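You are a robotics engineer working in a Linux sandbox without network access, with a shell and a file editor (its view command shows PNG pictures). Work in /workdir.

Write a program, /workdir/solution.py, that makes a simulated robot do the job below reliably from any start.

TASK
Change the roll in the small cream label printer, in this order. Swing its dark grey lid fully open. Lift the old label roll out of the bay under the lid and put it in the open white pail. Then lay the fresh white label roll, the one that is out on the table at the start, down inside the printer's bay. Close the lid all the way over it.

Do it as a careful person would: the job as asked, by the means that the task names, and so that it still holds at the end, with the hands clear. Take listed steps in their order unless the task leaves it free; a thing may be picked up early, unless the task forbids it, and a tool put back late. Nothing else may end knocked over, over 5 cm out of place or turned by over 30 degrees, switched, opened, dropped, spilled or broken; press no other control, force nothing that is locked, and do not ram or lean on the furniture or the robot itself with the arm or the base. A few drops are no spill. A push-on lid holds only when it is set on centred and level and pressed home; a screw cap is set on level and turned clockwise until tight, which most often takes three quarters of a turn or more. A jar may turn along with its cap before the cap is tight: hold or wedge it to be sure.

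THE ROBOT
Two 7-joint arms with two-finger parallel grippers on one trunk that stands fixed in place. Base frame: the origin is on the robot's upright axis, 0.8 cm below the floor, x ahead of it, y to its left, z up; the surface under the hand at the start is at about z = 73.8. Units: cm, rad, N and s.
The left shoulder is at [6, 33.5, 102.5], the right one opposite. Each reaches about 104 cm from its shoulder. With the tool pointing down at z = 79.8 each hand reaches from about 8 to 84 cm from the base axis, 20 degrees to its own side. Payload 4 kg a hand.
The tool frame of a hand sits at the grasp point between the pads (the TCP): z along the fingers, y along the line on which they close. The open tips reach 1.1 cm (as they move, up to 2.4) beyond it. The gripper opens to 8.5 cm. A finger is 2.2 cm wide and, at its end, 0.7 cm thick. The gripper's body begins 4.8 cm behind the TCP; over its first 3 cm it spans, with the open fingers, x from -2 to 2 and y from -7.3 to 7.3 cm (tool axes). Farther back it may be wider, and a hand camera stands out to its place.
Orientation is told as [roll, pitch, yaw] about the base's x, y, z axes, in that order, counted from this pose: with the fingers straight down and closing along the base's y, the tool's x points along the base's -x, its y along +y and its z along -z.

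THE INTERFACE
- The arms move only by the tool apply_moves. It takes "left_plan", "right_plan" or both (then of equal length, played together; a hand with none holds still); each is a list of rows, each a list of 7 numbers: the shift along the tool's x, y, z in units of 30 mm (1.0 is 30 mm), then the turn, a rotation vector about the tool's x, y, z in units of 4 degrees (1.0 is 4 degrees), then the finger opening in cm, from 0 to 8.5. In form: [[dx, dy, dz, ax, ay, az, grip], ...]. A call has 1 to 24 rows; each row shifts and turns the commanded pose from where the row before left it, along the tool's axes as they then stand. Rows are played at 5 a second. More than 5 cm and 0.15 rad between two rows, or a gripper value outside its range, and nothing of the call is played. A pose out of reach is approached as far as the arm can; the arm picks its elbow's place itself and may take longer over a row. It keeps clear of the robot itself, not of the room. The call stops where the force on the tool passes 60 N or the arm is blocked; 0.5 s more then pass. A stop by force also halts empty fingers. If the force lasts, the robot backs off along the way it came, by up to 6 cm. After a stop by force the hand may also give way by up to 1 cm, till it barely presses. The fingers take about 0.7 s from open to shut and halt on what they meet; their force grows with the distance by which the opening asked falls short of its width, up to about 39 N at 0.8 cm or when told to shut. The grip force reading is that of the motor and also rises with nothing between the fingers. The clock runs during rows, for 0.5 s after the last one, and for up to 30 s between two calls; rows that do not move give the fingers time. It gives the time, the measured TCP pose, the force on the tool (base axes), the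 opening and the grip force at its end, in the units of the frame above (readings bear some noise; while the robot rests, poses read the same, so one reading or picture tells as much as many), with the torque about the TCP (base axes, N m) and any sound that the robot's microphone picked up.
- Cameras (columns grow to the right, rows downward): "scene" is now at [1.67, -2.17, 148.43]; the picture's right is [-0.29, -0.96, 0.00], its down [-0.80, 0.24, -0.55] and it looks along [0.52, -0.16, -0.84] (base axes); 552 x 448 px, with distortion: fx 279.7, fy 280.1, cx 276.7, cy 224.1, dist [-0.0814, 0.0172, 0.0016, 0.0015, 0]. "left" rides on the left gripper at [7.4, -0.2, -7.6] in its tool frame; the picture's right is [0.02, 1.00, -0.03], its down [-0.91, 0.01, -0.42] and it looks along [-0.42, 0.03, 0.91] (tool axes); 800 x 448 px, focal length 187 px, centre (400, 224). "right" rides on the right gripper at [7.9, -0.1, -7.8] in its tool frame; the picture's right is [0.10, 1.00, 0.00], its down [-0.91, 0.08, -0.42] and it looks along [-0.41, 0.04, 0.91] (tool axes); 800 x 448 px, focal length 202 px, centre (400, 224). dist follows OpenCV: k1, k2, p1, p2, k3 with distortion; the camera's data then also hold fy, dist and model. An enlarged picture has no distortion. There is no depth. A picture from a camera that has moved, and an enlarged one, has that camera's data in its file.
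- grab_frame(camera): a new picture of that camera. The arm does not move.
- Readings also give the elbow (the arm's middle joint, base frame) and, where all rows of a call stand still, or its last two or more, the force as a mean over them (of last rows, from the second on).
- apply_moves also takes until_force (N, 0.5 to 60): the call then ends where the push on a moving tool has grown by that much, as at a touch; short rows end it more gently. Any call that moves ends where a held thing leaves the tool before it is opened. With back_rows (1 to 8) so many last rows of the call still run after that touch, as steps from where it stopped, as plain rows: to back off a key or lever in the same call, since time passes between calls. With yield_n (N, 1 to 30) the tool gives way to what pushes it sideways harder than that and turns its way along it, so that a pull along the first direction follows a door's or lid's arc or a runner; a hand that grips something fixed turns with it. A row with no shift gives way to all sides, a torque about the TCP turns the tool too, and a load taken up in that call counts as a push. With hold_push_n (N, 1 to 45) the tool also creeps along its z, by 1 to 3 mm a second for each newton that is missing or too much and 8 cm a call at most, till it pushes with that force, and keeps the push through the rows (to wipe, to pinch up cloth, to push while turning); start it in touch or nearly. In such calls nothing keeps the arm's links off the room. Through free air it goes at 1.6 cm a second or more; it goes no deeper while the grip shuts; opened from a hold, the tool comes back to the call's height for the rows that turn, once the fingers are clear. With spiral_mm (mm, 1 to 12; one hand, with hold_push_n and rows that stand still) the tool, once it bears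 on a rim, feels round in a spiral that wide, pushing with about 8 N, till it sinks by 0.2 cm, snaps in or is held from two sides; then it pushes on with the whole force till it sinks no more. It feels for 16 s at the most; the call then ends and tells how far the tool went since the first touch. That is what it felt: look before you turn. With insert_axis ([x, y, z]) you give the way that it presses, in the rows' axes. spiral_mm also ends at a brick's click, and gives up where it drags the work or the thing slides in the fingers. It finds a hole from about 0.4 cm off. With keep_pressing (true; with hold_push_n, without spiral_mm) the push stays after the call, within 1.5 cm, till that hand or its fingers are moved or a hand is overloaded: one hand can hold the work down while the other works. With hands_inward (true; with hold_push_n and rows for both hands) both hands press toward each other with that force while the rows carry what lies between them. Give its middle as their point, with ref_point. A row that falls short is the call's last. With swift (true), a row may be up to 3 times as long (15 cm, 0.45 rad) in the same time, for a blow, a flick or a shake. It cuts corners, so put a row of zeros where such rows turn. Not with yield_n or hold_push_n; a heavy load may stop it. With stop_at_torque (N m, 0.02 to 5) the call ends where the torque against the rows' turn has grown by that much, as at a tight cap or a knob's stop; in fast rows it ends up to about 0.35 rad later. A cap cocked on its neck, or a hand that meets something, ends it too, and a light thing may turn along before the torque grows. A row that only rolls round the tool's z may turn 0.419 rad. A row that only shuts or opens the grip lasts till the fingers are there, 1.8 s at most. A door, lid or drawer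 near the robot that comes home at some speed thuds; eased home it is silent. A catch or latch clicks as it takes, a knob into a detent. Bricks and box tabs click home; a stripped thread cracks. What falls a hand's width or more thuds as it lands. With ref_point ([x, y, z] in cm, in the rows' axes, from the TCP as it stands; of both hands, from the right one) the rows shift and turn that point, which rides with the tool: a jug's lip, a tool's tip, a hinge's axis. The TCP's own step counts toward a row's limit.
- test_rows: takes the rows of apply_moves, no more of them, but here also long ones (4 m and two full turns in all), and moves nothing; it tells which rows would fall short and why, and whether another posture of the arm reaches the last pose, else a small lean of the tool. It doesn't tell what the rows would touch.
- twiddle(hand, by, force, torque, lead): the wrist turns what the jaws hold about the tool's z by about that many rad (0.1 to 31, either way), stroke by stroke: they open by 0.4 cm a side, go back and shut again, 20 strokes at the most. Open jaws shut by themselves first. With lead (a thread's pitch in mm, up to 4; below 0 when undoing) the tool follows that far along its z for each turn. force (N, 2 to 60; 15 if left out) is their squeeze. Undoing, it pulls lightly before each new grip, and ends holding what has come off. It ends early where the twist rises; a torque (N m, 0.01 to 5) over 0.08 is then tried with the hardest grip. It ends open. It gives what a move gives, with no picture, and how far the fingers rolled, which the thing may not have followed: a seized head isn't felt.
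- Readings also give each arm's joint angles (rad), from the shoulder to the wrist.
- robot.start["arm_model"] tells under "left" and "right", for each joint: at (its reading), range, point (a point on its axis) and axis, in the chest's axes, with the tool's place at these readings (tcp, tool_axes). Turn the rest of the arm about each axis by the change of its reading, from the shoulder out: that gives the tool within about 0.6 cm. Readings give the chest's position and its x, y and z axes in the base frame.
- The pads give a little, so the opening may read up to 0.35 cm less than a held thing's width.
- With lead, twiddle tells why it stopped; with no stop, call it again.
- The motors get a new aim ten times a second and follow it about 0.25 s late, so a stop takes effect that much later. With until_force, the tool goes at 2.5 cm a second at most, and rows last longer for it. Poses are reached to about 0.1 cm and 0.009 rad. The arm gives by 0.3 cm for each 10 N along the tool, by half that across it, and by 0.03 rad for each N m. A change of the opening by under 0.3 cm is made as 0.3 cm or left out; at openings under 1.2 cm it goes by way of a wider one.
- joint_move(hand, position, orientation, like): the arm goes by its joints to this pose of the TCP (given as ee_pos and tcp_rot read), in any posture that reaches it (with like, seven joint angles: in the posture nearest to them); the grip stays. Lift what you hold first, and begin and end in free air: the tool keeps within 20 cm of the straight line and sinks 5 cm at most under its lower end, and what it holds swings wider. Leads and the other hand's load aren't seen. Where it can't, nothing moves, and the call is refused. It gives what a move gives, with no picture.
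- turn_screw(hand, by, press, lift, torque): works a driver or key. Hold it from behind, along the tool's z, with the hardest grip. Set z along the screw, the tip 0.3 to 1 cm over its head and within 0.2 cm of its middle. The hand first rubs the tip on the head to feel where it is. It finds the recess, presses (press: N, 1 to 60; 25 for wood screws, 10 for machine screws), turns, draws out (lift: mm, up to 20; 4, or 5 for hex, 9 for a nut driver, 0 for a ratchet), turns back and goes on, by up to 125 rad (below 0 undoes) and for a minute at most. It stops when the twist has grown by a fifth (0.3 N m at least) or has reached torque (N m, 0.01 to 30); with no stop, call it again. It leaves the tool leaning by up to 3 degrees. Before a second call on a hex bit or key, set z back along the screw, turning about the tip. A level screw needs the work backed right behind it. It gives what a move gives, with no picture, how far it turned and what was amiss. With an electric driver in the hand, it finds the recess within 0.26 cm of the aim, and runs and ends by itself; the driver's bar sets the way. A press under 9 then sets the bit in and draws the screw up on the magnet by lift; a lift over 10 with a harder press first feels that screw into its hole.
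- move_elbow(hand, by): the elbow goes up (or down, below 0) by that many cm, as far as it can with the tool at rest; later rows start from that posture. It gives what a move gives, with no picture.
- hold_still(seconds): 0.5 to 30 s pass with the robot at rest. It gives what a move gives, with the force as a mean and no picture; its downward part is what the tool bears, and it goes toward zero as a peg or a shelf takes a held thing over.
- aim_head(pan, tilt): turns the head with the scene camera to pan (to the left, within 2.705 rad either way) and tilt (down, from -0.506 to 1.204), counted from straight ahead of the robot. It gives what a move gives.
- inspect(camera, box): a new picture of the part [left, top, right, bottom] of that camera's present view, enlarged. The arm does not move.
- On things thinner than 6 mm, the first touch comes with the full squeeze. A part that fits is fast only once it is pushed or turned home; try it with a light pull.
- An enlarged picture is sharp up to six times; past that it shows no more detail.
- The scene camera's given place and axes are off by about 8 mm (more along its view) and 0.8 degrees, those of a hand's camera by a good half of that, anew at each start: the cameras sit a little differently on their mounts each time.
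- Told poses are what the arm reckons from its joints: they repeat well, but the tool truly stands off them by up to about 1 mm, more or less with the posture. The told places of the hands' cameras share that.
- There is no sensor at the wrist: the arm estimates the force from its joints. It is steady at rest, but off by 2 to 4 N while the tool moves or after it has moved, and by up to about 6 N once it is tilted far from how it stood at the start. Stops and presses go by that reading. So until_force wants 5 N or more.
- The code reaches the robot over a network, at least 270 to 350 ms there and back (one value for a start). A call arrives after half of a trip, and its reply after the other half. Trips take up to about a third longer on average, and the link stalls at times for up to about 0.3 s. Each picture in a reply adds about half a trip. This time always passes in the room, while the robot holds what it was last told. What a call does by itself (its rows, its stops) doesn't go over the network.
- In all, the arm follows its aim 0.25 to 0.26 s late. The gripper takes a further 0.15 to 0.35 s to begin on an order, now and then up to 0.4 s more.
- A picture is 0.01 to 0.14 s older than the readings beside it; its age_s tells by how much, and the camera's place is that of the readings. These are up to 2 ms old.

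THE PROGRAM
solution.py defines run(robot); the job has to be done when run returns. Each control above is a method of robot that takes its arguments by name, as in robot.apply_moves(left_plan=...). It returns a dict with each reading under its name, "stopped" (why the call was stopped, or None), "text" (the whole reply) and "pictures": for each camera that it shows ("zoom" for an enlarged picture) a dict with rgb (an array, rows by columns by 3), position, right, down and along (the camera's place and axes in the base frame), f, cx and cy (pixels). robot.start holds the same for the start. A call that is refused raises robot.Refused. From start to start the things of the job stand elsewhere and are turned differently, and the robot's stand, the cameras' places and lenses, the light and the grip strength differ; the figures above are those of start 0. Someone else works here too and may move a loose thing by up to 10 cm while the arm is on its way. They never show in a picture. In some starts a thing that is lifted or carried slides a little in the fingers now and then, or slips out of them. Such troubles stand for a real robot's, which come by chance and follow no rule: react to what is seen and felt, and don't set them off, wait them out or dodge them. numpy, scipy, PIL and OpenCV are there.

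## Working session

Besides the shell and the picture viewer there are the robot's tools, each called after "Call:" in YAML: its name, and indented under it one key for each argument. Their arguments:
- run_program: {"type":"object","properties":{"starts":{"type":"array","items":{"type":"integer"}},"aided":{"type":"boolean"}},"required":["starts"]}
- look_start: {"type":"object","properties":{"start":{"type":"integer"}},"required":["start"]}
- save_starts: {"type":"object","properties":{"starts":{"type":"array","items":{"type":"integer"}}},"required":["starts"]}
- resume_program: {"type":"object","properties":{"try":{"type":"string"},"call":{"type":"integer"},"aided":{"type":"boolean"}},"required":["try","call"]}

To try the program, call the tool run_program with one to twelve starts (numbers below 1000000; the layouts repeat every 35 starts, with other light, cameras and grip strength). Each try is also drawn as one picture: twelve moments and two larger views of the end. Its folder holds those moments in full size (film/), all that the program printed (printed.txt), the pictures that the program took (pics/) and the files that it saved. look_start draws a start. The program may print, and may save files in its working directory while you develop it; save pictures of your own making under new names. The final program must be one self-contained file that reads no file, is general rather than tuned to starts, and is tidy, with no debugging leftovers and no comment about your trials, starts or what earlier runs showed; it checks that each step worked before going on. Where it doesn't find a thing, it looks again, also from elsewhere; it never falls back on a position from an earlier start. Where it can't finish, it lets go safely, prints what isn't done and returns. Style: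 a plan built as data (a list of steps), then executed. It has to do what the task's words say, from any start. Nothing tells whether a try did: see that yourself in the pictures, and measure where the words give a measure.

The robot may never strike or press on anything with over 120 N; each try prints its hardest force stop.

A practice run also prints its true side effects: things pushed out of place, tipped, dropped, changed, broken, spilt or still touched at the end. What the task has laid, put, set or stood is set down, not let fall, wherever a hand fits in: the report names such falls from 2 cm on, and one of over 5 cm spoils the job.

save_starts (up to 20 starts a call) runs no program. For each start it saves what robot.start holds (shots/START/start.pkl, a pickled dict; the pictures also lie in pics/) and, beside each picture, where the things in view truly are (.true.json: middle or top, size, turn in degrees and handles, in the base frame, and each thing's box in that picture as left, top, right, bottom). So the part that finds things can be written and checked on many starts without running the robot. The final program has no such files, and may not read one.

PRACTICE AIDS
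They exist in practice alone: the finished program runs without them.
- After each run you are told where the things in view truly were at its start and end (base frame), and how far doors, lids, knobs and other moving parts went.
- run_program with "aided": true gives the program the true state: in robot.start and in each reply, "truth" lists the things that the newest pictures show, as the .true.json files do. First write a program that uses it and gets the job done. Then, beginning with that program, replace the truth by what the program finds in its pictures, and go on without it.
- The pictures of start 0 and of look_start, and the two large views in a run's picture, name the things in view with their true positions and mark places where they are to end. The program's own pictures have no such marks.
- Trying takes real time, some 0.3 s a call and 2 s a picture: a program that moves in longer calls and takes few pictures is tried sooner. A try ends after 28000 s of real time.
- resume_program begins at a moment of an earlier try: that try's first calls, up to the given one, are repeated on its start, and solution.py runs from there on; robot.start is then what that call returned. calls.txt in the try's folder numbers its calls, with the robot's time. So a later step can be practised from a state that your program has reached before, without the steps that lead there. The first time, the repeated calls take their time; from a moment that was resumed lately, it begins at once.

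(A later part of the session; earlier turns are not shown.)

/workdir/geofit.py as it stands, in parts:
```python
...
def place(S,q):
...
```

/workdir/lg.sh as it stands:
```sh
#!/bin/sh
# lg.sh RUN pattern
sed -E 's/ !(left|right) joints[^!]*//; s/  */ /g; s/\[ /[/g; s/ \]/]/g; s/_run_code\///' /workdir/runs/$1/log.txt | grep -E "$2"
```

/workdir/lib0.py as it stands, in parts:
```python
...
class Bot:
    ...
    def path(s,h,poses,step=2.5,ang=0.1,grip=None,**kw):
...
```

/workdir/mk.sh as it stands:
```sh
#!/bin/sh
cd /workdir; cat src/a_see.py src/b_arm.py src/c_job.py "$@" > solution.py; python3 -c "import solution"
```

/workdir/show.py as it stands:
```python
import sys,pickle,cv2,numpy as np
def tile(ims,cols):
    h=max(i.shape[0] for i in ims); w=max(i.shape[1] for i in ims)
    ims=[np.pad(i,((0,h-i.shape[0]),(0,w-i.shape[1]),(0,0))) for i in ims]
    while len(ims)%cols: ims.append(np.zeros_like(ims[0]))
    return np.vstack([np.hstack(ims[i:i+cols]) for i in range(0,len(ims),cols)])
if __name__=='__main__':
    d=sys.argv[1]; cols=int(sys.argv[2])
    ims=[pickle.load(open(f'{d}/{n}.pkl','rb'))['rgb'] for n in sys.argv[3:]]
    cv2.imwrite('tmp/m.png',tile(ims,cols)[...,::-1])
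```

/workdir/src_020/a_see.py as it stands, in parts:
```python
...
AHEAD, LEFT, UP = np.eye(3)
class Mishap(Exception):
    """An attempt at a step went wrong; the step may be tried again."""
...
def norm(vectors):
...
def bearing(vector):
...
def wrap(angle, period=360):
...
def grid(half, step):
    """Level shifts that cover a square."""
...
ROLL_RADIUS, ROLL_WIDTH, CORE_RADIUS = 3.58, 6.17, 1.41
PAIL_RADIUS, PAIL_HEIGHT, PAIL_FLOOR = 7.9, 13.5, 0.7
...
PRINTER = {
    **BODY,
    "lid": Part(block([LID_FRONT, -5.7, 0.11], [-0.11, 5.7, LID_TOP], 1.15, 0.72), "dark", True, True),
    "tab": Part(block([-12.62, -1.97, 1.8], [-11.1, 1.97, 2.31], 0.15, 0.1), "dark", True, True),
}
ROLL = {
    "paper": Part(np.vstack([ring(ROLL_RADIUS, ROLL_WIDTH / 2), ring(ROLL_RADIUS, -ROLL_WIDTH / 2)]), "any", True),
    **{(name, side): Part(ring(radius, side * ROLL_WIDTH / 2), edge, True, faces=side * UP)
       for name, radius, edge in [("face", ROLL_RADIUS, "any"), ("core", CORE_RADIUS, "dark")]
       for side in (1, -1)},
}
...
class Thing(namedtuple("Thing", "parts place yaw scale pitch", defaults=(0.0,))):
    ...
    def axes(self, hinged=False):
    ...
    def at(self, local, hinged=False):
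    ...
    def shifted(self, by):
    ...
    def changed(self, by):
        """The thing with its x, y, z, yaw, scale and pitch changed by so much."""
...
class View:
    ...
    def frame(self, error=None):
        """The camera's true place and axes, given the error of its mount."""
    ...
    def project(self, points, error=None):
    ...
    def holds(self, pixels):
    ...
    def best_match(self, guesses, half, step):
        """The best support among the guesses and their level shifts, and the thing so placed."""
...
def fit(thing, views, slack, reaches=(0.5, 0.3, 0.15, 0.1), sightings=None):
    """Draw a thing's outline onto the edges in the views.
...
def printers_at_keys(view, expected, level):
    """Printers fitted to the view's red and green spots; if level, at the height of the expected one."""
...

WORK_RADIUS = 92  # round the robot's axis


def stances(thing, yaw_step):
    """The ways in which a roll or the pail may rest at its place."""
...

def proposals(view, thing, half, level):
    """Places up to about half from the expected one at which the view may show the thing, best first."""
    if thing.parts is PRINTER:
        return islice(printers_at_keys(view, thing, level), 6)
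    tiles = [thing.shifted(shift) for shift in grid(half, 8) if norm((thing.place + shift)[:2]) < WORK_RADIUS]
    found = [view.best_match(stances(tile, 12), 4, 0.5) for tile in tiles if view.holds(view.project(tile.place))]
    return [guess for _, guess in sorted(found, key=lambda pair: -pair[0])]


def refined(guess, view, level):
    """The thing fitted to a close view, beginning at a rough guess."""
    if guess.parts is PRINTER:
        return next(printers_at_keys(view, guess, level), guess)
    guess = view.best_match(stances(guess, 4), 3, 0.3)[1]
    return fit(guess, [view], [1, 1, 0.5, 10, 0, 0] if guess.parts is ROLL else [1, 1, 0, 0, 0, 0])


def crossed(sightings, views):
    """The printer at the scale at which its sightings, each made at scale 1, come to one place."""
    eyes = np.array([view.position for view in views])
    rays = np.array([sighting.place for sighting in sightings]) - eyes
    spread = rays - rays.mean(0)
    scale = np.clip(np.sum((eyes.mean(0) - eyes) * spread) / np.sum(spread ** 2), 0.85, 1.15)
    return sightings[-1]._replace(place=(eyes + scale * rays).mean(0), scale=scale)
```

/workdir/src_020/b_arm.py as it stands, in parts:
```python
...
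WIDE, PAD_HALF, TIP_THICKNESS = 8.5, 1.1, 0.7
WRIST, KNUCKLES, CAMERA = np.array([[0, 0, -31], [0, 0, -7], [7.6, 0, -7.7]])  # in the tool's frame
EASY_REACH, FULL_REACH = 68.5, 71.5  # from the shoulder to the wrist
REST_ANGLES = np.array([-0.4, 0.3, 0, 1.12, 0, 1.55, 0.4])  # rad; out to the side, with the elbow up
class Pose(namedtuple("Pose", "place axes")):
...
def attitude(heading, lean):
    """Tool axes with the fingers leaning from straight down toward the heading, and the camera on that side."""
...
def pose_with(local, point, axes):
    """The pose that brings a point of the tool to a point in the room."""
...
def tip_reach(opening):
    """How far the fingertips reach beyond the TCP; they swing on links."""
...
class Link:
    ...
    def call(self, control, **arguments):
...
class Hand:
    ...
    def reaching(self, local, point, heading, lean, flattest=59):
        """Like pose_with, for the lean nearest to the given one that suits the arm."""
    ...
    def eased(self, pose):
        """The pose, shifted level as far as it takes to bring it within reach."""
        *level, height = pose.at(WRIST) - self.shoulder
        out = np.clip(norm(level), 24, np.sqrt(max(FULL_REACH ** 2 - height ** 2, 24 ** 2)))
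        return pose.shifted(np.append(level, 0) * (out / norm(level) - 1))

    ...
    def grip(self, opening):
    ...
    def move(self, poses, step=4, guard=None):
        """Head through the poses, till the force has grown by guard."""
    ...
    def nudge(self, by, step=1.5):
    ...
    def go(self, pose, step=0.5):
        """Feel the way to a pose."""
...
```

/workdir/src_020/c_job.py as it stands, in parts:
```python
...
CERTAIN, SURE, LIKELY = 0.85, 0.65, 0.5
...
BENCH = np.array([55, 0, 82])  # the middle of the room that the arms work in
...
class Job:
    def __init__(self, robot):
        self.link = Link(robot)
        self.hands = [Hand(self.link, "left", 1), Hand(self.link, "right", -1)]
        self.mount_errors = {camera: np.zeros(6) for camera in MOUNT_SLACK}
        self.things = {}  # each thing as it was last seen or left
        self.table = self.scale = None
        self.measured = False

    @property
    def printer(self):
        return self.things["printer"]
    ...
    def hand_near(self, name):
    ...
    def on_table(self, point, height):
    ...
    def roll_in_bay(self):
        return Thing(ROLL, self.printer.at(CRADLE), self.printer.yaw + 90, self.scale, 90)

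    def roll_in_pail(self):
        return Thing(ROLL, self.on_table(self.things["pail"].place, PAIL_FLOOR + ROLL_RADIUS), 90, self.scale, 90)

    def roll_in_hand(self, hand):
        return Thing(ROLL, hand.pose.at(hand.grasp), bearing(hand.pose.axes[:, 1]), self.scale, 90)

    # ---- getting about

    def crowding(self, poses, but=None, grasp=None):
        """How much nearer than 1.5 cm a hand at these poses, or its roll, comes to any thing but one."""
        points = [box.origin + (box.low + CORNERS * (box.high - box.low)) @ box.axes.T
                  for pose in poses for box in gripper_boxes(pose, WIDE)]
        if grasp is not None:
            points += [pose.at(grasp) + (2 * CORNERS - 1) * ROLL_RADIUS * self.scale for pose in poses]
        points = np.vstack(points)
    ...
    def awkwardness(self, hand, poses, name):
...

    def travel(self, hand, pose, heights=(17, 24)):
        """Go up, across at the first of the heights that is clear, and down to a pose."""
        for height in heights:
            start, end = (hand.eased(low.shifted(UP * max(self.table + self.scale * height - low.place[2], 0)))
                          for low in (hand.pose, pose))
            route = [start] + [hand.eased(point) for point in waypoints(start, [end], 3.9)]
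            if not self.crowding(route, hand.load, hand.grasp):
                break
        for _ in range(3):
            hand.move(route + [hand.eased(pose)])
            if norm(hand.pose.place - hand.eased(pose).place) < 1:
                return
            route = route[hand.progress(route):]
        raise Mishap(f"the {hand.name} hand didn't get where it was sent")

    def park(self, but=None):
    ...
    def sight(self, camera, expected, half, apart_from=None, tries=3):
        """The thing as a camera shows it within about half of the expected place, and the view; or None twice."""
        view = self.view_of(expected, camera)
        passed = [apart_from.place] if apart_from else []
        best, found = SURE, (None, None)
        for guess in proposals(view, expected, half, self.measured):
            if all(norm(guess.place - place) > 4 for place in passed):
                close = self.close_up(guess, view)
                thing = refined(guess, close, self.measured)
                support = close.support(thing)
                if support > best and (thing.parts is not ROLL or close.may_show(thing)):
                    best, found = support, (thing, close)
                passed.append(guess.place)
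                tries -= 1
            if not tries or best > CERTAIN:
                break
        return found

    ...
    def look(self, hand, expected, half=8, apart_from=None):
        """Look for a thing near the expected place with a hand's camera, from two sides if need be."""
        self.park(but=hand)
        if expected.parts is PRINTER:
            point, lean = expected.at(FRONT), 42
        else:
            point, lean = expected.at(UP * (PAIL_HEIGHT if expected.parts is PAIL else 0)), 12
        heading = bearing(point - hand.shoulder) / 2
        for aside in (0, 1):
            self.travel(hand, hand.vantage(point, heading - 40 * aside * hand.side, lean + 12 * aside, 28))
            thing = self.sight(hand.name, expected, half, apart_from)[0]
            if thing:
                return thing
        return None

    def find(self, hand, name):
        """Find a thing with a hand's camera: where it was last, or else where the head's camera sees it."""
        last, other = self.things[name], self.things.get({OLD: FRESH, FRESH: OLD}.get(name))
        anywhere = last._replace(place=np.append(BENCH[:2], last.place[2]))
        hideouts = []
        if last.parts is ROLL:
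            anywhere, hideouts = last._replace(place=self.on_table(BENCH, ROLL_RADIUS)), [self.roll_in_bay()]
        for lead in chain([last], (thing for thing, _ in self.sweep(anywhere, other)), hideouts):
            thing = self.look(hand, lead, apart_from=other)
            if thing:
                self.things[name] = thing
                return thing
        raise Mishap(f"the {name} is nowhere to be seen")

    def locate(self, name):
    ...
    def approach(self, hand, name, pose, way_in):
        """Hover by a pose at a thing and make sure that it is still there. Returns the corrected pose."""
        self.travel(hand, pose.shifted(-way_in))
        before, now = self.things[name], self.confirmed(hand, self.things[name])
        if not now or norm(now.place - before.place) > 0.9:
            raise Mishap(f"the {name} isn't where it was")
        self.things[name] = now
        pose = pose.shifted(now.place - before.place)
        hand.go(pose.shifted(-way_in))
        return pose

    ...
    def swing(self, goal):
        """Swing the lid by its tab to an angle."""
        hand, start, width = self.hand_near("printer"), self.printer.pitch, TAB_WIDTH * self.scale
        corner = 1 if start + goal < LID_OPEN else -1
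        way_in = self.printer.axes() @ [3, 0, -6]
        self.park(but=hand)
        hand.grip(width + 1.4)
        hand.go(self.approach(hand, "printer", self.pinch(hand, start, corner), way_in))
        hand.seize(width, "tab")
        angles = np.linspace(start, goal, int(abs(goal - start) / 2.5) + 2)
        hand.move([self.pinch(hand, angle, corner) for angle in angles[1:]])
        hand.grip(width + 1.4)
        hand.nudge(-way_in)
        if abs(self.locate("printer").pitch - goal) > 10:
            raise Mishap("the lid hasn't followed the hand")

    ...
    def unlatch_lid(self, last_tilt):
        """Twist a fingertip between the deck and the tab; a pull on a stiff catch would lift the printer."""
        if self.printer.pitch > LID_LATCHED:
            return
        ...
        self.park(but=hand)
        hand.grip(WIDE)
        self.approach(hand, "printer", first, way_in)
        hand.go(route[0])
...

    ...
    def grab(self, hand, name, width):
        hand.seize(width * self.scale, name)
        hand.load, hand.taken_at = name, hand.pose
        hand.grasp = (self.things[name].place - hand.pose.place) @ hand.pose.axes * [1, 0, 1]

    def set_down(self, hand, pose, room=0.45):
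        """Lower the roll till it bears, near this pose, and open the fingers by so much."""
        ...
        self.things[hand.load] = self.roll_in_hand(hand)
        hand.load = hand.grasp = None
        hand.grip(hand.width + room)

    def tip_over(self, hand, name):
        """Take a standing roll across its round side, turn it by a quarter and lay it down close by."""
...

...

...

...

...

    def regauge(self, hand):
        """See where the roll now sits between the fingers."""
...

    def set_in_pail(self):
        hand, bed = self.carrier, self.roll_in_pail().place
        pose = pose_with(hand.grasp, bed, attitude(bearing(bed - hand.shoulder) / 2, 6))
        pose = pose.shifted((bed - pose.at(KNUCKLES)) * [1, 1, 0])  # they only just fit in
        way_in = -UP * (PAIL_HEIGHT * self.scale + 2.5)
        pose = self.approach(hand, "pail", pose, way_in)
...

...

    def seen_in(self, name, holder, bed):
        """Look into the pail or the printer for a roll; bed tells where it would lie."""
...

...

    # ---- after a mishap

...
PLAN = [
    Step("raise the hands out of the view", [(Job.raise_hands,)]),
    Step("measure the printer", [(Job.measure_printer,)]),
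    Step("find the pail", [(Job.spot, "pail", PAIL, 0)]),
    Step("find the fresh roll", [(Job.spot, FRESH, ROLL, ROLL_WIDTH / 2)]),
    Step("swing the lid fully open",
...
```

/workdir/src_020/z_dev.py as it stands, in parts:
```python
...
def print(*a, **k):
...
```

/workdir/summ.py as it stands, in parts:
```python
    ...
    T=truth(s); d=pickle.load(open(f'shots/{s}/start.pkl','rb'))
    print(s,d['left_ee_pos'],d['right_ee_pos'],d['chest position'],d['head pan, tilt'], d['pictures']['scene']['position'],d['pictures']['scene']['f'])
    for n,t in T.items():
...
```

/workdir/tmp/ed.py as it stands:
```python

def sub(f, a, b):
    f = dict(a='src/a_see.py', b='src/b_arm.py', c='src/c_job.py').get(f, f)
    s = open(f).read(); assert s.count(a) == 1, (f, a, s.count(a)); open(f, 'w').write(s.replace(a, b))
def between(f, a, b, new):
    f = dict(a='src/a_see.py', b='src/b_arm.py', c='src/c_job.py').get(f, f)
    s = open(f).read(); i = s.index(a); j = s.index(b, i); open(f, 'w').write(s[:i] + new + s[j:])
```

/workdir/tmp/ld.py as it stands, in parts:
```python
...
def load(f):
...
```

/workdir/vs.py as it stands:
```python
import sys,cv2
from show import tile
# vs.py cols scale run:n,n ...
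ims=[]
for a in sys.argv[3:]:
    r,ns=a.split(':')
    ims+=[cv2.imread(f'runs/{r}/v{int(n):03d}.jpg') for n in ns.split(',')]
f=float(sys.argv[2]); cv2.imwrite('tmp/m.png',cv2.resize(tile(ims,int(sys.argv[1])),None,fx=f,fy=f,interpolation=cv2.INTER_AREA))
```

```bash
cd /workdir && cat > tmp/e3.py <<'E'
import sys; sys.path.insert(0,'tmp')
from ed import *
sub('b','EASY_REACH, FULL_REACH = 68.5, 71.5','LEAST_REACH, EASY_REACH, FULL_REACH = 25.5, 68.5, 71.5')
sub('b','np.clip(norm(level), 24, np.sqrt(max(FULL_REACH ** 2 - height ** 2, 24 ** 2)))','np.clip(norm(level), LEAST_REACH, np.sqrt(max(FULL_REACH ** 2 - height ** 2, LEAST_REACH ** 2)))')
between('c','        pose = pose_with(hand.grasp, bed, attitude(bearing(bed - hand.shoulder) / 2, 6))','        way_in = -UP * (PAIL_HEIGHT','''        heading = bearing(bed - hand.shoulder) / 2
        poses = [pose_with(hand.grasp, bed, attitude(heading, lean)) for lean in range(6, -9, -2)]
        centred = [pose.shifted((bed - pose.at(KNUCKLES)) * [1, 1, 0]) for pose in poses]  # they only just fit in
        pose = max(centred, key=lambda pose: min(norm(pose.at(WRIST) - hand.shoulder), LEAST_REACH))
''')
between('a','def proposals(','def crossed(','''def proposals(view, thing, half, level):
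    """Places up to about half from the expected one at which the view may show the thing, best first.

    Unless level, the height of what it rests on isn't known.
    """
    if thing.parts is PRINTER:
        return islice(printers_at_keys(view, thing, level), 6)
    tiles = [thing.shifted(shift + rise * UP) for shift in grid(half, 8) for rise in ([0] if level else PERCHES[::4])]
    found = [view.best_match(stances(tile, 12), 4, 0.5) for tile in tiles
             if norm(tile.place[:2]) < WORK_RADIUS and view.holds(view.project(tile.place))]
    return [guess for _, guess in sorted(found, key=lambda pair: -pair[0])]


def refined(guess, view, level):
    """The thing fitted to a close view, beginning at a rough guess."""
    if guess.parts is PRINTER:
        return next(printers_at_keys(view, guess, level), guess)
    sight = view.frame()[0] - guess.place
    guesses = [guess.shifted(sight * rise / sight[2]) for rise in ([0] if level else np.linspace(-4, 4, 7))]
    guess = view.best_match([stance for guess in guesses for stance in stances(guess, 4)], 3, 0.3)[1]
    return fit(guess, [view], [1, 1, 0.5, 10, 0, 0] if guess.parts is ROLL else [1, 1, 0, 0, 0, 0])


''')
sub('a',"WORK_RADIUS = 92  # round the robot's axis\n","WORK_RADIUS = 92  # round the robot's axis\nPERCHES = (0, 4, 8)  # heights over the table on which a fallen roll is looked for\n")
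sub('a','PERCHES[::4]','PERCHES')
sub('c','''        self.measured = False

''','''        self.measured = False
        self.fallen = False  # whether a roll has fallen and is yet to be picked up

''')
sub('c','''        best, found = SURE, (None, None)
        for guess in proposals(view, expected, half, self.measured):''','''        level = self.measured and not (self.fallen and expected.parts is ROLL)
        best, found = SURE, (None, None)
        for guess in proposals(view, expected, half, level):''')
sub('c','refined(guess, close, self.measured)','refined(guess, close, level)')
sub('c','''        hand.load, hand.taken_at = name, hand.pose
''','''        hand.load, hand.taken_at, self.fallen = name, hand.pose, False
''')
sub('c','''                hand.load = hand.grasp = None
            if not hand.load''','''                hand.load, hand.grasp, self.fallen = None, None, True
            if not hand.load''')
E
python3 tmp/e3.py && cat > mkinj.py <<'E'
# builds src/z_inj.py : test harness that provokes my own recovery code (dev only, aided runs)
import sys,pickle
S={}
for a in sys.argv[1:]:
    n,sc=a.split('='); d=pickle.load(open(f'shots/{n}/start.pkl','rb')); S[round(d['left_ee_pos'][0]+d['right_ee_pos'][1],2)]=sc.split(',')
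open('src/z_inj.py','w').write('''
_SC = %r
_todo = []
_r0 = run
def run(robot):
    k = robot.start['left_ee_pos'][0] + robot.start['right_ee_pos'][1]
    _todo.extend(_SC[min(_SC, key=lambda x: abs(x - k))]); print('TEST', *_todo)
    _r0(robot)
_pl = Hand.play
def play(self, rows, guard=None):
    st = '/'.join(f.function for f in _ins.stack(0)[1:8][::-1])
    for t in list(_todo):
        if t.startswith('drop'):
            _, name, where, share = t.split(':')
            if self.load and self.load.startswith(name) and where in st:
                _todo.remove(t); k = min(int(len(rows) * float(share)), 17)
                plan = [[*map(float, r), self.opening if i < k else 8.5] for i, r in enumerate((list(rows) + [np.zeros(6)] * 5)[:k + 5])]
                self.link.call("apply_moves", **{self.name + "_plan": plan})
                return _pl(self, [np.zeros(6)])
    return _pl(self, rows, guard)
Hand.play = play
def _wrap(fn):
    f0 = getattr(Job, fn)
    def _call(self, *a, **k):
        for t in list(_todo):
            if t.startswith('move') and t.split(':')[2] == fn:
                _todo.remove(t); _, name, _, x, y, yaw = t.split(':')
                name = next(n for n in self.things if n.startswith(name))
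                self.things[name] = self.things[name].changed(np.array([float(x), float(y), 0, float(yaw), 0, 0]))
                break
        return f0(self, *a, **k)
    setattr(Job, fn, _call)
    for st in PLAN: st.actions[:] = [(_call if a[0] is f0 else a[0], *a[1:]) for a in st.actions]
for _f in ('swing', 'set_in_pail', 'tip_over', 'lay_in_bay', 'press_lid_home', 'take', 'unlatch_lid'): _wrap(_f)
''' % S)
E
python3 mkinj.py 0=drop:old:take/nudge:0.5,drop:fresh:tip_over/travel:0.3 8=drop:old:approach/travel:0.15,drop:fresh:approach/travel:0.1 12=drop:old:approach/travel:0.45,drop:fresh:approach/go:0 13=move:printer:swing:-5:7:8,move:pail:set_in_pail:7:7:0,move:fresh:tip_over:6:-7:0,move:printer:lay_in_bay:4:5:-5,move:printer:press_lid_home:2:-2:0 && ./mk.sh src/z_dev.py src/z_inj.py && echo ok
```

```text
ok
```

Call:
run_program:
  starts: [0,8,12,13]
  aided: true

```text
start 0: the program ran to its end; ended at 315 s after 159 calls; force stops 0; side effects: none; picture: runs/022_start0/film.png
truly, at the start (base frame, cm): printer lid middle [75.7, -0.6, 85.2], turned to 18.2 degrees (shut 0.0, open 105.0); label roll middle [74.3, -0.5, 78.5], turned -5.0 degrees; small pail middle [35.6, -14.6, 80.3], turned -61.0 degrees; label roll middle [58.3, 17.0, 76.8], turned -130.0 degrees
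truly, at the end (base frame, cm): printer lid middle [74.9, -0.5, 83.5], turned to -0.0 degrees (shut 0.0, open 105.0); label roll middle [74.2, 0.1, 78.6], turned -6.0 degrees; small pail middle [35.6, -14.6, 80.3], turned -61.0 degrees; label roll middle [58.7, 20.8, 76.8], turned -134.0 degrees; printer roll bay top [74.9, -0.5, 75.1], turned -95.0 degrees; sealer arm middle [84.0, -42.6, 92.3], turned to -22.0 degrees (shut -22.0, open 0.0)
truly, parts that move: printer lid turns from 0 (shut) to 105 (open) degrees: 18.2 at the start, -0 to 105 on the way, -0 at the end; sealer arm turns from -22 (shut) to 0 (open) degrees: -22 at the start, -22 to -22 on the way, -22 at the end; printer switch turns from -12 (shut) to 12 (open) degrees: -12 at the start, -12 to -12 on the way, -12 at the end; print key slides from 0 (shut) to 3 (open) mm: -0 at the start, -0 to -0 on the way, -0 at the end
TEST drop:old:take/nudge:0.5 drop:fresh:tip_over/travel:0.3
Trying to put the old roll in the pail: the old roll has left the fingers.
Trying to lay the fresh roll in the bay: the fresh roll has left the fingers.
The roll is changed.

start 8: the program ran to its end; ended at 381 s after 209 calls; force stops 0; side effects: label roll was dropped, not set down; label roll was dropped, not set down; label roll was let fall 13 cm into its place; label roll was let fall 11 cm into its place; picture: runs/022_start8/film.png
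truly, at the start (base frame, cm): printer lid middle [76.1, -0.2, 91.9], turned to 14.5 degrees (shut 0.0, open 105.0); label roll middle [74.8, 0.0, 85.0], turned -6.0 degrees; small pail middle [35.1, -38.4, 87.0], turned 73.0 degrees; label roll middle [54.8, 15.8, 83.1], turned -128.0 degrees
truly, at the end (base frame, cm): 
truly, parts that move: printer lid turns from 0 (shut) to 105 (open) degrees: 14.5 at the start, 14.3 to 105 on the way, 104.9 at the end; sealer arm turns from -22 (shut) to 0 (open) degrees: -22 at the start, -22 to -22 on the way, -22 at the end; printer switch turns from -12 (shut) to 12 (open) degrees: -12 at the start, -12 to -12 on the way, -12 at the end; print key slides from 0 (shut) to 3 (open) mm: -0 at the start, -0 to -0 on the way, -0 at the end
TEST drop:old:approach/travel:0.15 drop:fresh:approach/travel:0.1
Trying to put the old roll in the pail: the old roll has left the fingers.
Trying to lay the fresh roll in the bay: the fresh roll has left the fingers.
Trying to lay the fresh roll in the bay: the fresh roll isn't where it was.
Trying to lay the fresh roll in the bay: the fresh roll isn't where it was.
Trying to lay the fresh roll in the bay: the fresh roll isn't where it was.
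Trying to lay the fresh roll in the bay: the fresh roll isn't where it was.
Not done: lay the fresh roll in the bay; close the lid; take the hands away

start 12: the program ran to its end; ended at 345 s after 173 calls; force stops 0; side effects: label roll was dropped, not set down; label roll was let fall 8 cm into its place; picture: runs/022_start12/film.png
truly, at the start (base frame, cm): printer lid middle [79.4, 4.1, 80.1], turned to 9.7 degrees (shut 0.0, open 105.0); label roll middle [78.5, 4.1, 74.4], turned -1.0 degrees; small pail middle [40.9, -39.4, 76.1], turned -31.0 degrees; label roll middle [42.8, 30.4, 72.7], turned 20.0 degrees; printer switch middle [70.8, 6.9, 77.6], turned to -12.0 degrees (shut -12.0, open 12.0); print key middle [70.7, 1.7, 77.6], slid to -0.0 (shut 0.0, open 0.3)
truly, at the end (base frame, cm): printer lid middle [79.4, 4.3, 79.2], turned to -0.0 degrees (shut 0.0, open 105.0); label roll middle [58.9, -9.3, 73.1], turned -177.0 degrees; small pail middle [40.9, -39.4, 76.1], turned -31.0 degrees; printer roll bay top [79.4, 4.3, 71.1], turned -91.0 degrees
truly, parts that move: printer lid turns from 0 (shut) to 105 (open) degrees: 9.7 at the start, -0 to 105 on the way, -0 at the end; printer switch turns from -12 (shut) to 12 (open) degrees: -12 at the start, -12 to -12 on the way, -12 at the end; print key slides from 0 (shut) to 3 (open) mm: -0 at the start, -0 to -0 on the way, -0 at the end; sealer arm turns from -22 (shut) to 0 (open) degrees: -22 at the start, -22 to -22 on the way, -22 at the end
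TEST drop:old:approach/travel:0.45 drop:fresh:approach/go:0
Trying to put the old roll in the pail: the old roll has left the fingers.
Trying to lay the fresh roll in the bay: the fresh roll has left the fingers.
The roll is changed.

start 13: the program ran to its end; ended at 470 s after 240 calls; force stops 0; side effects: none; picture: runs/022_start13/film.png
truly, at the start (base frame, cm): printer lid middle [75.7, 0.1, 92.4], turned to 16.4 degrees (shut 0.0, open 105.0); label roll middle [74.4, 0.2, 85.3], turned -2.0 degrees; small pail middle [34.2, -29.6, 87.2], turned -146.0 degrees; label roll middle [42.1, 18.7, 83.4], turned -164.0 degrees; print key middle [65.5, -2.5, 88.9], slid to -0.0 (shut 0.0, open 0.3); printer switch middle [65.8, 3.4, 88.9], turned to -12.0 degrees (shut -12.0, open 12.0)
truly, at the end (base frame, cm): printer lid middle [75.1, 0.2, 90.8], turned to -0.0 degrees (shut 0.0, open 105.0); label roll middle [35.2, -29.5, 84.3], turned -176.0 degrees; small pail middle [34.2, -29.6, 87.2], turned -146.0 degrees; printer roll bay top [75.1, 0.2, 81.6], turned -91.0 degrees; sealer arm middle [87.7, -45.1, 100.3], turned to -22.0 degrees (shut -22.0, open 0.0)
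truly, parts that move: printer lid turns from 0 (shut) to 105 (open) degrees: 16.4 at the start, -0 to 105 on the way, -0 at the end; print key slides from 0 (shut) to 3 (open) mm: -0 at the start, -0 to -0 on the way, -0 at the end; printer switch turns from -12 (shut) to 12 (open) degrees: -12 at the start, -12 to -12 on the way, -12 at the end; sealer arm turns from -22 (shut) to 0 (open) degrees: -22 at the start, -22 to -22 on the way, -22 at the end
TEST move:printer:swing:-5:7:8 move:pail:set_in_pail:7:7:0 move:fresh:tip_over:6:-7:0 move:printer:lay_in_bay:4:5:-5 move:printer:press_lid_home:2:-2:0
Trying to swing the lid fully open: the printer isn't where it was.
Trying to put the old roll in the pail: the pail isn't where it was.
Trying to lay the fresh roll in the bay: the fresh roll isn't where it was.
Trying to lay the fresh roll in the bay: the printer isn't where it was.
Trying to close the lid: the printer isn't where it was.
The roll is changed.
```

```bash
cd /workdir && for n in 0 8 12; do echo == $n; ./lg.sh 022_start$n ' P |seen_in.* roll ' | cut -c1-130; done; ./lg.sh 022_start8 ' V .* roll ' | awk '$1>215' | cut -c1-140 | head -14
```

```text
== 0
0 P TEST drop:old:take/nudge:0.5 drop:fresh:tip_over/travel:0.3
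171 P Trying to put the old roll in the pail: the old roll has left the fingers.
180 V 40 seen_in/look/sight right roll sup 0.77 [38.2 -13.7 87.6] yaw 90.5 s 0.967 p 0.0 err [-20.12 -30.69 10.82] -130.0 0
180 V 41 seen_in/look/sight right roll sup 0.78 [38.2 -13.7 87.6] yaw 208.3 s 0.967 p 0.0 err [-20.12 -30.7 10.75] -130.0 0
180 V 42 seen_in/look/sight right roll sup 0.45 [39. -12.6 82.3] yaw 176.5 s 0.967 p 90.0 err [-19.28 -29.59 5.51] -130.0 0
221 P Trying to lay the fresh roll in the bay: the fresh roll has left the fingers.
237 V 48 seen_in/look/sight right roll sup 0.95 [74.2 0.1 78.7] yaw 83.3 s 0.967 p 90.0 err [-0.04 -0.03 0.15] -6.0 90
314 P The roll is changed.
== 8
0 P TEST drop:old:approach/travel:0.15 drop:fresh:approach/travel:0.1
169 P Trying to put the old roll in the pail: the old roll has left the fingers.
176 V 35 seen_in/look/sight right roll sup 0.81 [39.3 -38.7 93.2] yaw 97.0 s 1.050 p 0.0 err [-35.64 -38.57 8.08] -5.0 90
176 V 36 seen_in/look/sight right roll sup 0.82 [39.3 -38.7 93.1] yaw 197.5 s 1.050 p 0.0 err [-35.65 -38.58 8.03] -5.0 90
176 V 37 seen_in/look/sight right roll sup 0.55 [40.1 -37.2 89.] yaw 356.3 s 1.050 p 90.0 err [-34.82 -37.1 3.92] -5.0 90
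246 P Trying to lay the fresh roll in the bay: the fresh roll has left the fingers.
262 V 46 seen_in/look/sight right roll sup 0.61 [75.3 -0.9 93.8] yaw 84.8 s 1.050 p 90.0 err [0.42 -0.81 8.68] -5.0 90
262 V 47 seen_in/look/sight right roll sup 0.78 [74.4 -0.4 96.4] yaw 264.8 s 1.050 p 90.0 err [-0.49 -0.26 11.32] -5.0 90
262 V 48 seen_in/look/sight right roll sup 0.60 [74.5 -0.5 89.3] yaw 264.1 s 1.050 p 90.0 err [-0.39 -0.35 4.15] -5.0 90
284 P Trying to lay the fresh roll in the bay: the fresh roll isn't where it was.
294 V 56 seen_in/look/sight right roll sup 0.87 [74.2 -0.3 96.5] yaw 174.9 s 1.050 p 90.0 err [-0.66 -0.2 11.39] -5.0 90
313 P Trying to lay the fresh roll in the bay: the fresh roll isn't where it was.
323 V 64 seen_in/look/sight right roll sup 0.85 [74.2 -0.5 95.9] yaw 175.0 s 1.050 p 90.0 err [-0.69 -0.4 10.83] -5.0 90
323 V 65 seen_in/look/sight right roll sup 0.62 [74.7 -0.8 93.7] yaw 180.9 s 1.050 p 90.0 err [-0.17 -0.73 8.65] -5.0 90
323 V 66 seen_in/look/sight right roll sup 0.57 [77.8 -1.1 86.7] yaw 175.6 s 1.050 p 90.0 err [2.87 -0.98 1.63] -5.0 90
341 P Trying to lay the fresh roll in the bay: the fresh roll isn't where it was.
351 V 72 seen_in/look/sight right roll sup 0.77 [74.4 -0.4 96.4] yaw 265.1 s 1.050 p 90.0 err [-0.47 -0.28 11.28] -5.0 90
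351 V 73 seen_in/look/sight right roll sup 0.66 [75.3 0. 94.1] yaw 84.8 s 1.050 p 90.0 err [0.4 0.12 9.02] -5.0 90
351 V 74 seen_in/look/sight right roll sup 0.60 [77.9 -1.4 85.2] yaw 175.4 s 1.050 p 90.0 err [2.95 -1.27 0.05] -5.0 90
373 P Trying to lay the fresh roll in the bay: the fresh roll isn't where it was.
381 P Not done: lay the fresh roll in the bay; close the lid; take the hands away
== 12
0 P TEST drop:old:approach/travel:0.45 drop:fresh:approach/go:0
177 P Trying to put the old roll in the pail: the old roll has left the fingers.
184 V 33 seen_in/look/sight right roll sup 0.77 [43.7 -39.8 83.7] yaw 147.9 s 0.929 p 0.0 err [-15.21 -30.55 10.55] -177.0 90
184 V 34 seen_in/look/sight right roll sup 0.54 [44.3 -38.1 81.8] yaw 205.4 s 0.929 p 90.0 err [-14.64 -28.84 8.75] -177.0 90
184 V 35 seen_in/look/sight right roll sup 0.48 [43.2 -38. 79.] yaw 298.7 s 0.929 p 90.0 err [-15.75 -28.67 5.88] -177.0 90
259 P Trying to lay the fresh roll in the bay: the fresh roll has left the fingers.
268 V 46 seen_in/look/sight left roll sup 0.96 [78.2 5.4 74.6] yaw 89.0 s 0.929 p 90.0 err [-0.09 -0.04 0.15] -1.0 90
345 P The roll is changed.
227 V 42 find/look/sight left roll sup 0.93 [54.8 15.8 83.6] yaw -90.2 s 1.050 p 90.0 err [-0. -0.01 0.5] -128.0 0
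231 V 43 take/approach/confirmed left roll sup 0.88 [54.8 15.8 83.6] yaw -90.2 s 1.050 p 90.0 err [0.04 0.05 0.46] -128.0 0
231 V 44 take/approach/confirmed left roll sup 0.88 [54.8 15.8 83.6] yaw -90.2 s 1.050 p 90.0 err [0.04 0.05 0.46] -128.0 0
262 V 46 seen_in/look/sight right roll sup 0.61 [75.3 -0.9 93.8] yaw 84.8 s 1.050 p 90.0 err [0.42 -0.81 8.68] -5.0 90
262 V 47 seen_in/look/sight right roll sup 0.78 [74.4 -0.4 96.4] yaw 264.8 s 1.050 p 90.0 err [-0.49 -0.26 11.32] -5.0 90
262 V 48 seen_in/look/sight right roll sup 0.60 [74.5 -0.5 89.3] yaw 264.1 s 1.050 p 90.0 err [-0.39 -0.35 4.15] -5.0 90
273 V 50 find/look/sight right roll sup 0.81 [73.2 -0.9 101.1] yaw 265.2 s 1.050 p 90.0 err [-1.66 -0.82 15.98] -5.0 90
273 V 51 find/look/sight right roll sup 0.83 [73.2 -0.9 99.6] yaw 354.9 s 1.050 p 90.0 err [-1.66 -0.79 14.45] -5.0 90
273 V 52 find/look/sight right roll sup 0.59 [78.8 -1.8 102.2] yaw 434.9 s 1.050 p 90.0 err [3.9 -1.71 17.09] -5.0 90
284 V 53 take/approach/confirmed right roll sup 0.70 [74.5 -0.8 99.3] yaw 354.4 s 1.050 p 90.0 err [-0.42 -0.67 14.17] -5.0 90
284 V 54 take/approach/confirmed right roll sup 0.70 [74.5 -0.8 99.3] yaw 354.4 s 1.050 p 90.0 err [-0.42 -0.67 14.17] -5.0 90
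294 V 56 seen_in/look/sight right roll sup 0.87 [74.2 -0.3 96.5] yaw 174.9 s 1.050 p 90.0 err [-0.66 -0.2 11.39] -5.0 90
303 V 58 find/look/sight right roll sup 0.83 [73.2 -0.7 100.5] yaw 174.8 s 1.050 p 90.0 err [-1.71 -0.57 15.39] -5.0 90
303 V 59 find/look/sight right roll sup 0.83 [73.2 -0.7 100.5] yaw 174.7 s 1.050 p 90.0 err [-1.71 -0.58 15.41] -5.0 90
```

```bash
cd /workdir && python3 vs.py 3 0.5 022_start0:40 022_start8:36,47,56,51 022_start12:33
```

```text
(no output)
```

View /workdir/tmp/m.png

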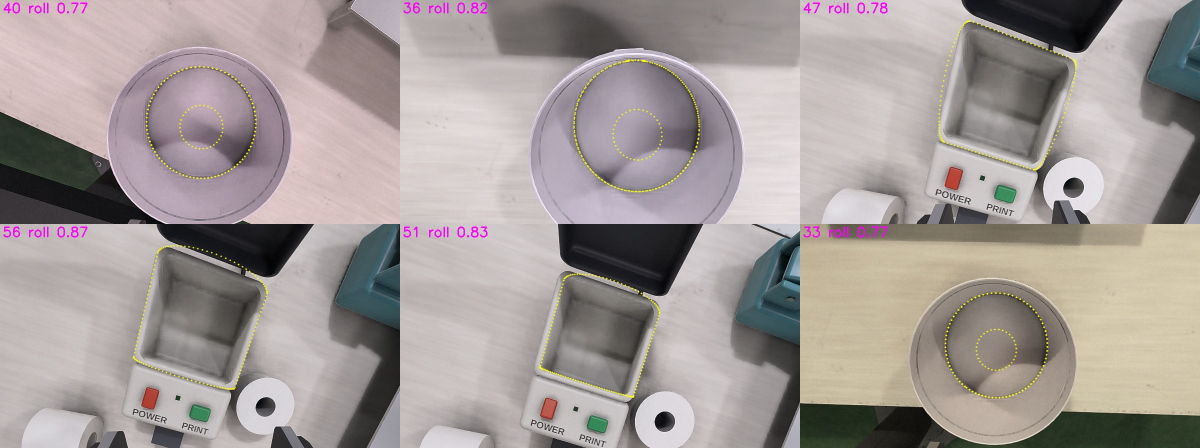

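View /workdir/runs/022_start12/film.png

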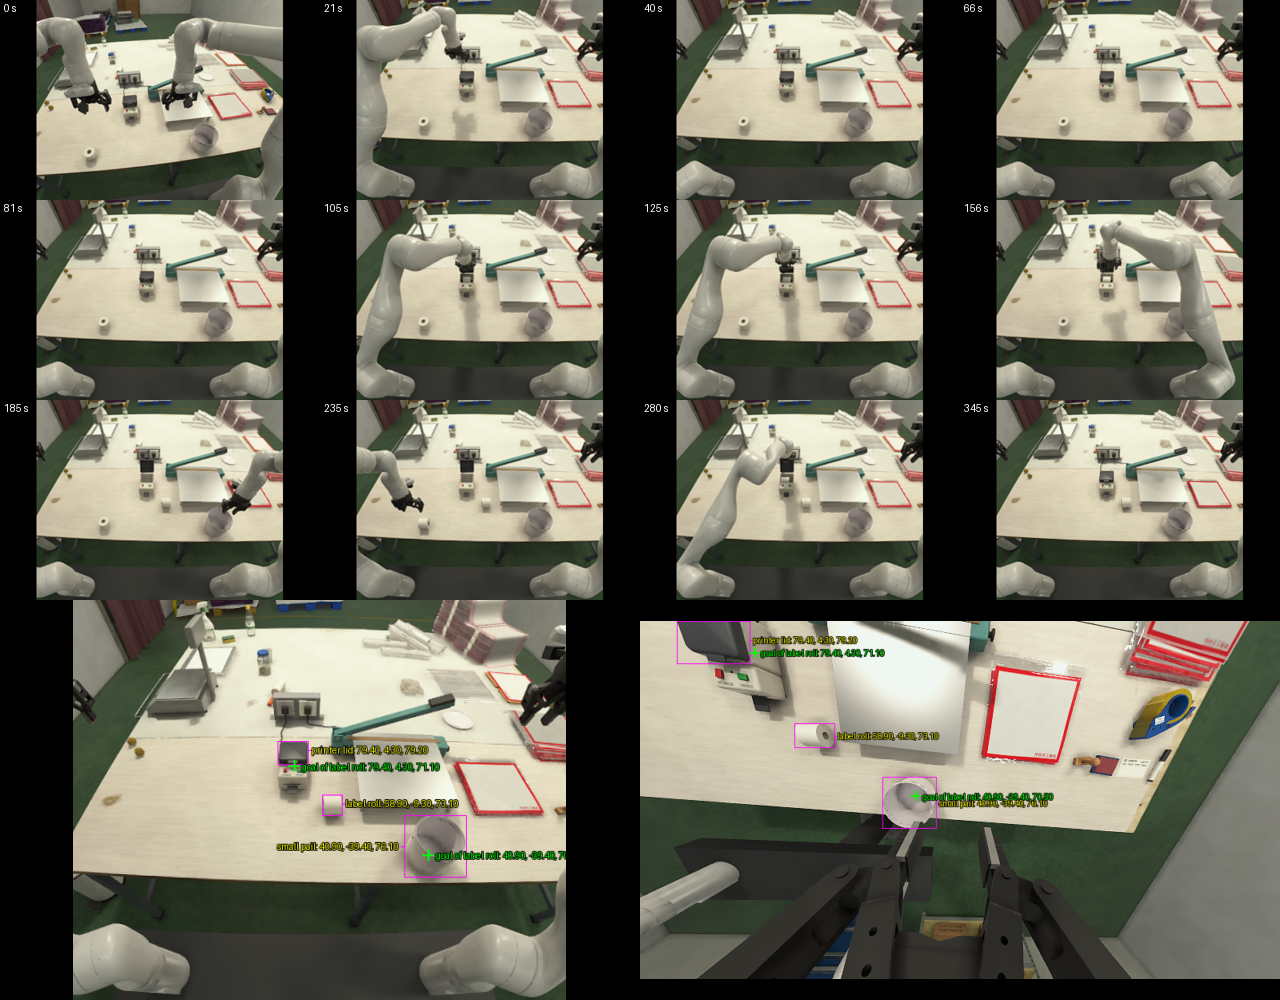

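```bash
cd /workdir && cp src_020/a_see.py src/a_see.py && cat > tmp/e4.py <<'E'
import sys; sys.path.insert(0,'tmp')
from ed import *
sub('c','''        self.fallen = False  # whether a roll has fallen and is yet to be picked up
''','')
sub('c','''        level = self.measured and not (self.fallen and expected.parts is ROLL)
''','')
sub('c','for guess in proposals(view, expected, half, level):','for guess in map(self.bedded, proposals(view, expected, half, self.measured)):')
sub('c','refined(guess, close, level)','refined(guess, close, self.measured)')
sub('c','hand.load, hand.taken_at, self.fallen = name, hand.pose, False','hand.load, hand.taken_at = name, hand.pose')
sub('c','hand.load, hand.grasp, self.fallen = None, None, True','hand.load = hand.grasp = None')
between('c','    def roll_in_hand(self','    # ---- getting about','''    def roll_in_hand(self, hand):
        return self.things[hand.load]._replace(place=hand.pose.at(hand.grasp), yaw=bearing(hand.pose.axes[:, 1]))

    def bedded(self, thing):
        """A roll over the bay or the pail, at the height at which it rests in there; anything else as it is."""
        for bed in (self.roll_in_bay(), self.roll_in_pail()) if thing.parts is ROLL else ():
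            if norm((bed.place - thing.place)[:2]) < 2 * ROLL_RADIUS:
                return thing.shifted((bed.place - thing.place) * UP)
        return thing

''')
between('c','''        hideouts = []''','''        for lead in chain(''','''        hideouts = []
        if last.parts is ROLL:  # it may have fallen into the bay, or onto something
            anywhere = last._replace(place=self.on_table(BENCH, ROLL_RADIUS))
            hideouts = [self.roll_in_bay()] + [last._replace(place=self.on_table(last.place, ROLL_RADIUS + rise))
                                               for rise in (2, 4, 6, 8, 10)]
''')
between('c','    def tip_over(self','    def regauge(','''    def tip_over(self, name):
        """Take a standing roll across its round side, turn it by a quarter and lay it down close by."""
        if self.carrier or self.locate(name).pitch:
            return
        hand, middle = self.hand_near(name), self.things[name].place
        headings = sorted(range(20, 160, 5), key=lambda heading: abs(heading - 90))
        pose = self.handiest(hand, [Pose(middle + 0.3 * UP, attitude(-hand.side * heading, 55))
                                    for heading in headings], name)
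        hand.grip(WIDE)
        hand.go(self.approach(hand, name, pose, 5 * pose.axes[:, 2] - 3 * UP))
        self.grab(hand, name, 2 * ROLL_RADIUS)

        def laying(bed):
            return pose_with(hand.grasp, bed, attitude(-90 * hand.side, -35))

        def cost(bed):
            return self.awkwardness(hand, [laying(bed), self.top_grip(hand, bed, 0)], name) + 0.3 * norm(bed - middle)

        pose = laying(min(middle + UP * self.scale * (ROLL_RADIUS - ROLL_WIDTH / 2) + grid(12, 3), key=cost))
        self.travel(hand, pose.shifted(3 * UP), heights=(7, 17, 24))
        self.set_down(hand, pose, room=WIDE)
        hand.nudge(-7 * pose.axes[:, 2])
        if not self.locate(name).pitch:
            raise Mishap(f"the {name} still stands")

    def top_grip(self, hand, middle, heading):
        return hand.reaching([0, 0, tip_reach(ROLL_WIDTH * self.scale)], middle + UP, heading, 18)

    def take(self, name, beside):
        """Lift a roll from above, with the hand that is nearer to the thing named beside."""
        if self.carrier:
            return
        hand = self.hand_near(beside)
        roll = self.find(hand, name)
        if self.is_in_pail(roll):
            raise Mishap(f"the {name} lies in the pail")
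        width, headings = ROLL_WIDTH, [wrap(roll.yaw + 90, 180)]
        if not roll.pitch:
            width, headings = 2 * ROLL_RADIUS, sorted(range(-90, 91, 10), key=abs)
        pose = self.handiest(hand, [self.top_grip(hand, roll.place, heading) for heading in headings], name)
        hand.grip(width * self.scale + 1.2)
        pose = self.approach(hand, name, pose, -6 * UP)
        hand.go(pose.shifted(2 * UP))
        hand.grip(width * self.scale + 0.4)  # the bay leaves no more room for the fingers
        hand.move([pose], step=0.4, guard=12)
        self.grab(hand, name, width)
        hand.nudge(8 * UP, step=1)

''')
sub('c','''    def travel(self, hand, pose, heights''','''    def handiest(self, hand, poses, name):
        return min(poses, key=lambda pose: self.awkwardness(hand, [pose], name))

    def travel(self, hand, pose, heights''')
sub('c','''        """Hover by a pose at a thing and make sure that it is still there. Returns the corrected pose."""
''','''        """Hover by a pose at a thing and make sure that it is still there. Returns the corrected pose."""
        self.park(but=hand)
''')
sub('c','''        self.park(but=hand)
        hand.grip(width + 1.4)''','''        hand.grip(width + 1.4)''')
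sub('c','''        self.park(but=hand)
        hand.grip(WIDE)
''','''        hand.grip(WIDE)
''')
between('c','    def seen_in(self','    # ---- after a mishap','''    def is_in_pail(self, roll):
        return norm(roll.place - self.roll_in_pail().place) < PAIL_RADIUS - 2

    def old_roll_is_in_pail(self):
        self.locate("pail")
        roll = self.look(self.hand_near("pail"), self.roll_in_pail(), half=0)
        return roll is not None and self.is_in_pail(roll)

    def fresh_roll_is_in_bay(self):
        self.locate("printer")
        roll = self.look(self.hand_near("printer"), self.roll_in_bay(), half=0)
        return roll is not None and roll.pitch > 0 and norm(roll.place - self.roll_in_bay().place) < 2.5

''')
E
python3 tmp/e4.py && ./mk.sh && ./lg.sh 022_start0 ' M ' | awk '$1>=155 && $1<=175' | cut -c1-140; grep -h " M take r" runs/02[01]*/log.txt | grep -c stopped
```

```text
156 M take/grip r [68.1 -1.7 97.2] F [-2 0 2] w 7.15 0 q [0.5 0.9 -0.1 0.8 0.1 1.3 -0.3]
158 M take/approach/travel r [73.8 -0.4 87.6] F [-2 0 4] w 7.2 0 q [0.5 1. 0. 0.7 0.2 1.1 -0.7]
160 M take/approach/go r [73.7 -0.3 87.5] F [-2 0 3] w 7.15 0 q [0.5 1. 0. 0.7 0.2 1.1 -0.7]
162 M take/go r [73.6 -0.4 83.6] F [0 1 4] w 7.2 0 q [0.5 1.1 0. 0.8 0.2 1. -0.7]
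163 M take/grip r [73.6 -0.4 83.5] F [0 0 4] w 6.37 0 q [0.5 1.1 0. 0.8 0.2 1. -0.7]
165 M take r [73.8 -0.4 81.5] F [-1 -1 3] w 6.37 0 q [0.5 1.1 0. 0.8 0.2 1. -0.7]
167 M grab/seize/grip r [73.8 -0.4 81.6] F [-1 -1 3] w 5.96 38 q [0.5 1.1 0. 0.8 0.2 1. -0.7]
169 M take/nudge r [73.7 -0.4 89.7] F [-1 1 1] w 8.51 0 q [0.5 1. 0. 0.7 0.2 1.2 -0.6]
171 M take/nudge r [73.7 -0.4 89.6] F [-1 1 1] w 4.71 0 q [0.5 1. 0. 0.7 0.2 1.2 -0.6]
173 M back_off/nudge r [73.7 -0.4 94.6] F [0 0 3] w 4.71 0 q [0.5 1. 0. 0.6 0.2 1.3 -0.6]
0
```

```bash
cd /workdir && cat > tmp/e5.py <<'E'
import sys; sys.path.insert(0,'tmp')
from ed import *
sub('c','''        width, headings = ROLL_WIDTH, [wrap(roll.yaw + 90, 180)]
''','''        middle, width, headings = roll.place, ROLL_WIDTH, [wrap(roll.yaw + 90, 180)]
        if self.is_in_bay(roll):  # keep off its walls
            middle = middle + np.clip(self.roll_in_bay().place - middle, -0.4, 0.4) * [1, 1, 0]
''')
sub('c','self.top_grip(hand, roll.place, heading) for','self.top_grip(hand, middle, heading) for')
sub('c','''    def is_in_pail(self, roll):
        return norm(roll.place - self.roll_in_pail().place) < PAIL_RADIUS - 2

''','')
sub('c','''    def bedded(self''','''    def is_in_bay(self, roll):
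        return norm(roll.place - self.roll_in_bay().place) < 2.5

    def is_in_pail(self, roll):
        return norm(roll.place - self.roll_in_pail().place) < PAIL_RADIUS - 2

    def bedded(self''')
sub('c','roll.pitch > 0 and norm(roll.place - self.roll_in_bay().place) < 2.5','roll.pitch > 0 and self.is_in_bay(roll)')
E
python3 tmp/e5.py && python3 mkinj.py 0=drop:old:take/nudge:0.5,drop:fresh:tip_over/travel:0.3 8=drop:old:approach/travel:0.15,drop:fresh:approach/travel:0.1 12=drop:old:approach/travel:0.45,drop:fresh:approach/travel:0.5 21=drop:old:approach/travel:0.45,drop:fresh:tip_over/travel:0.6 && ./mk.sh src/z_dev.py src/z_inj.py && echo ok
```

```text
ok
```

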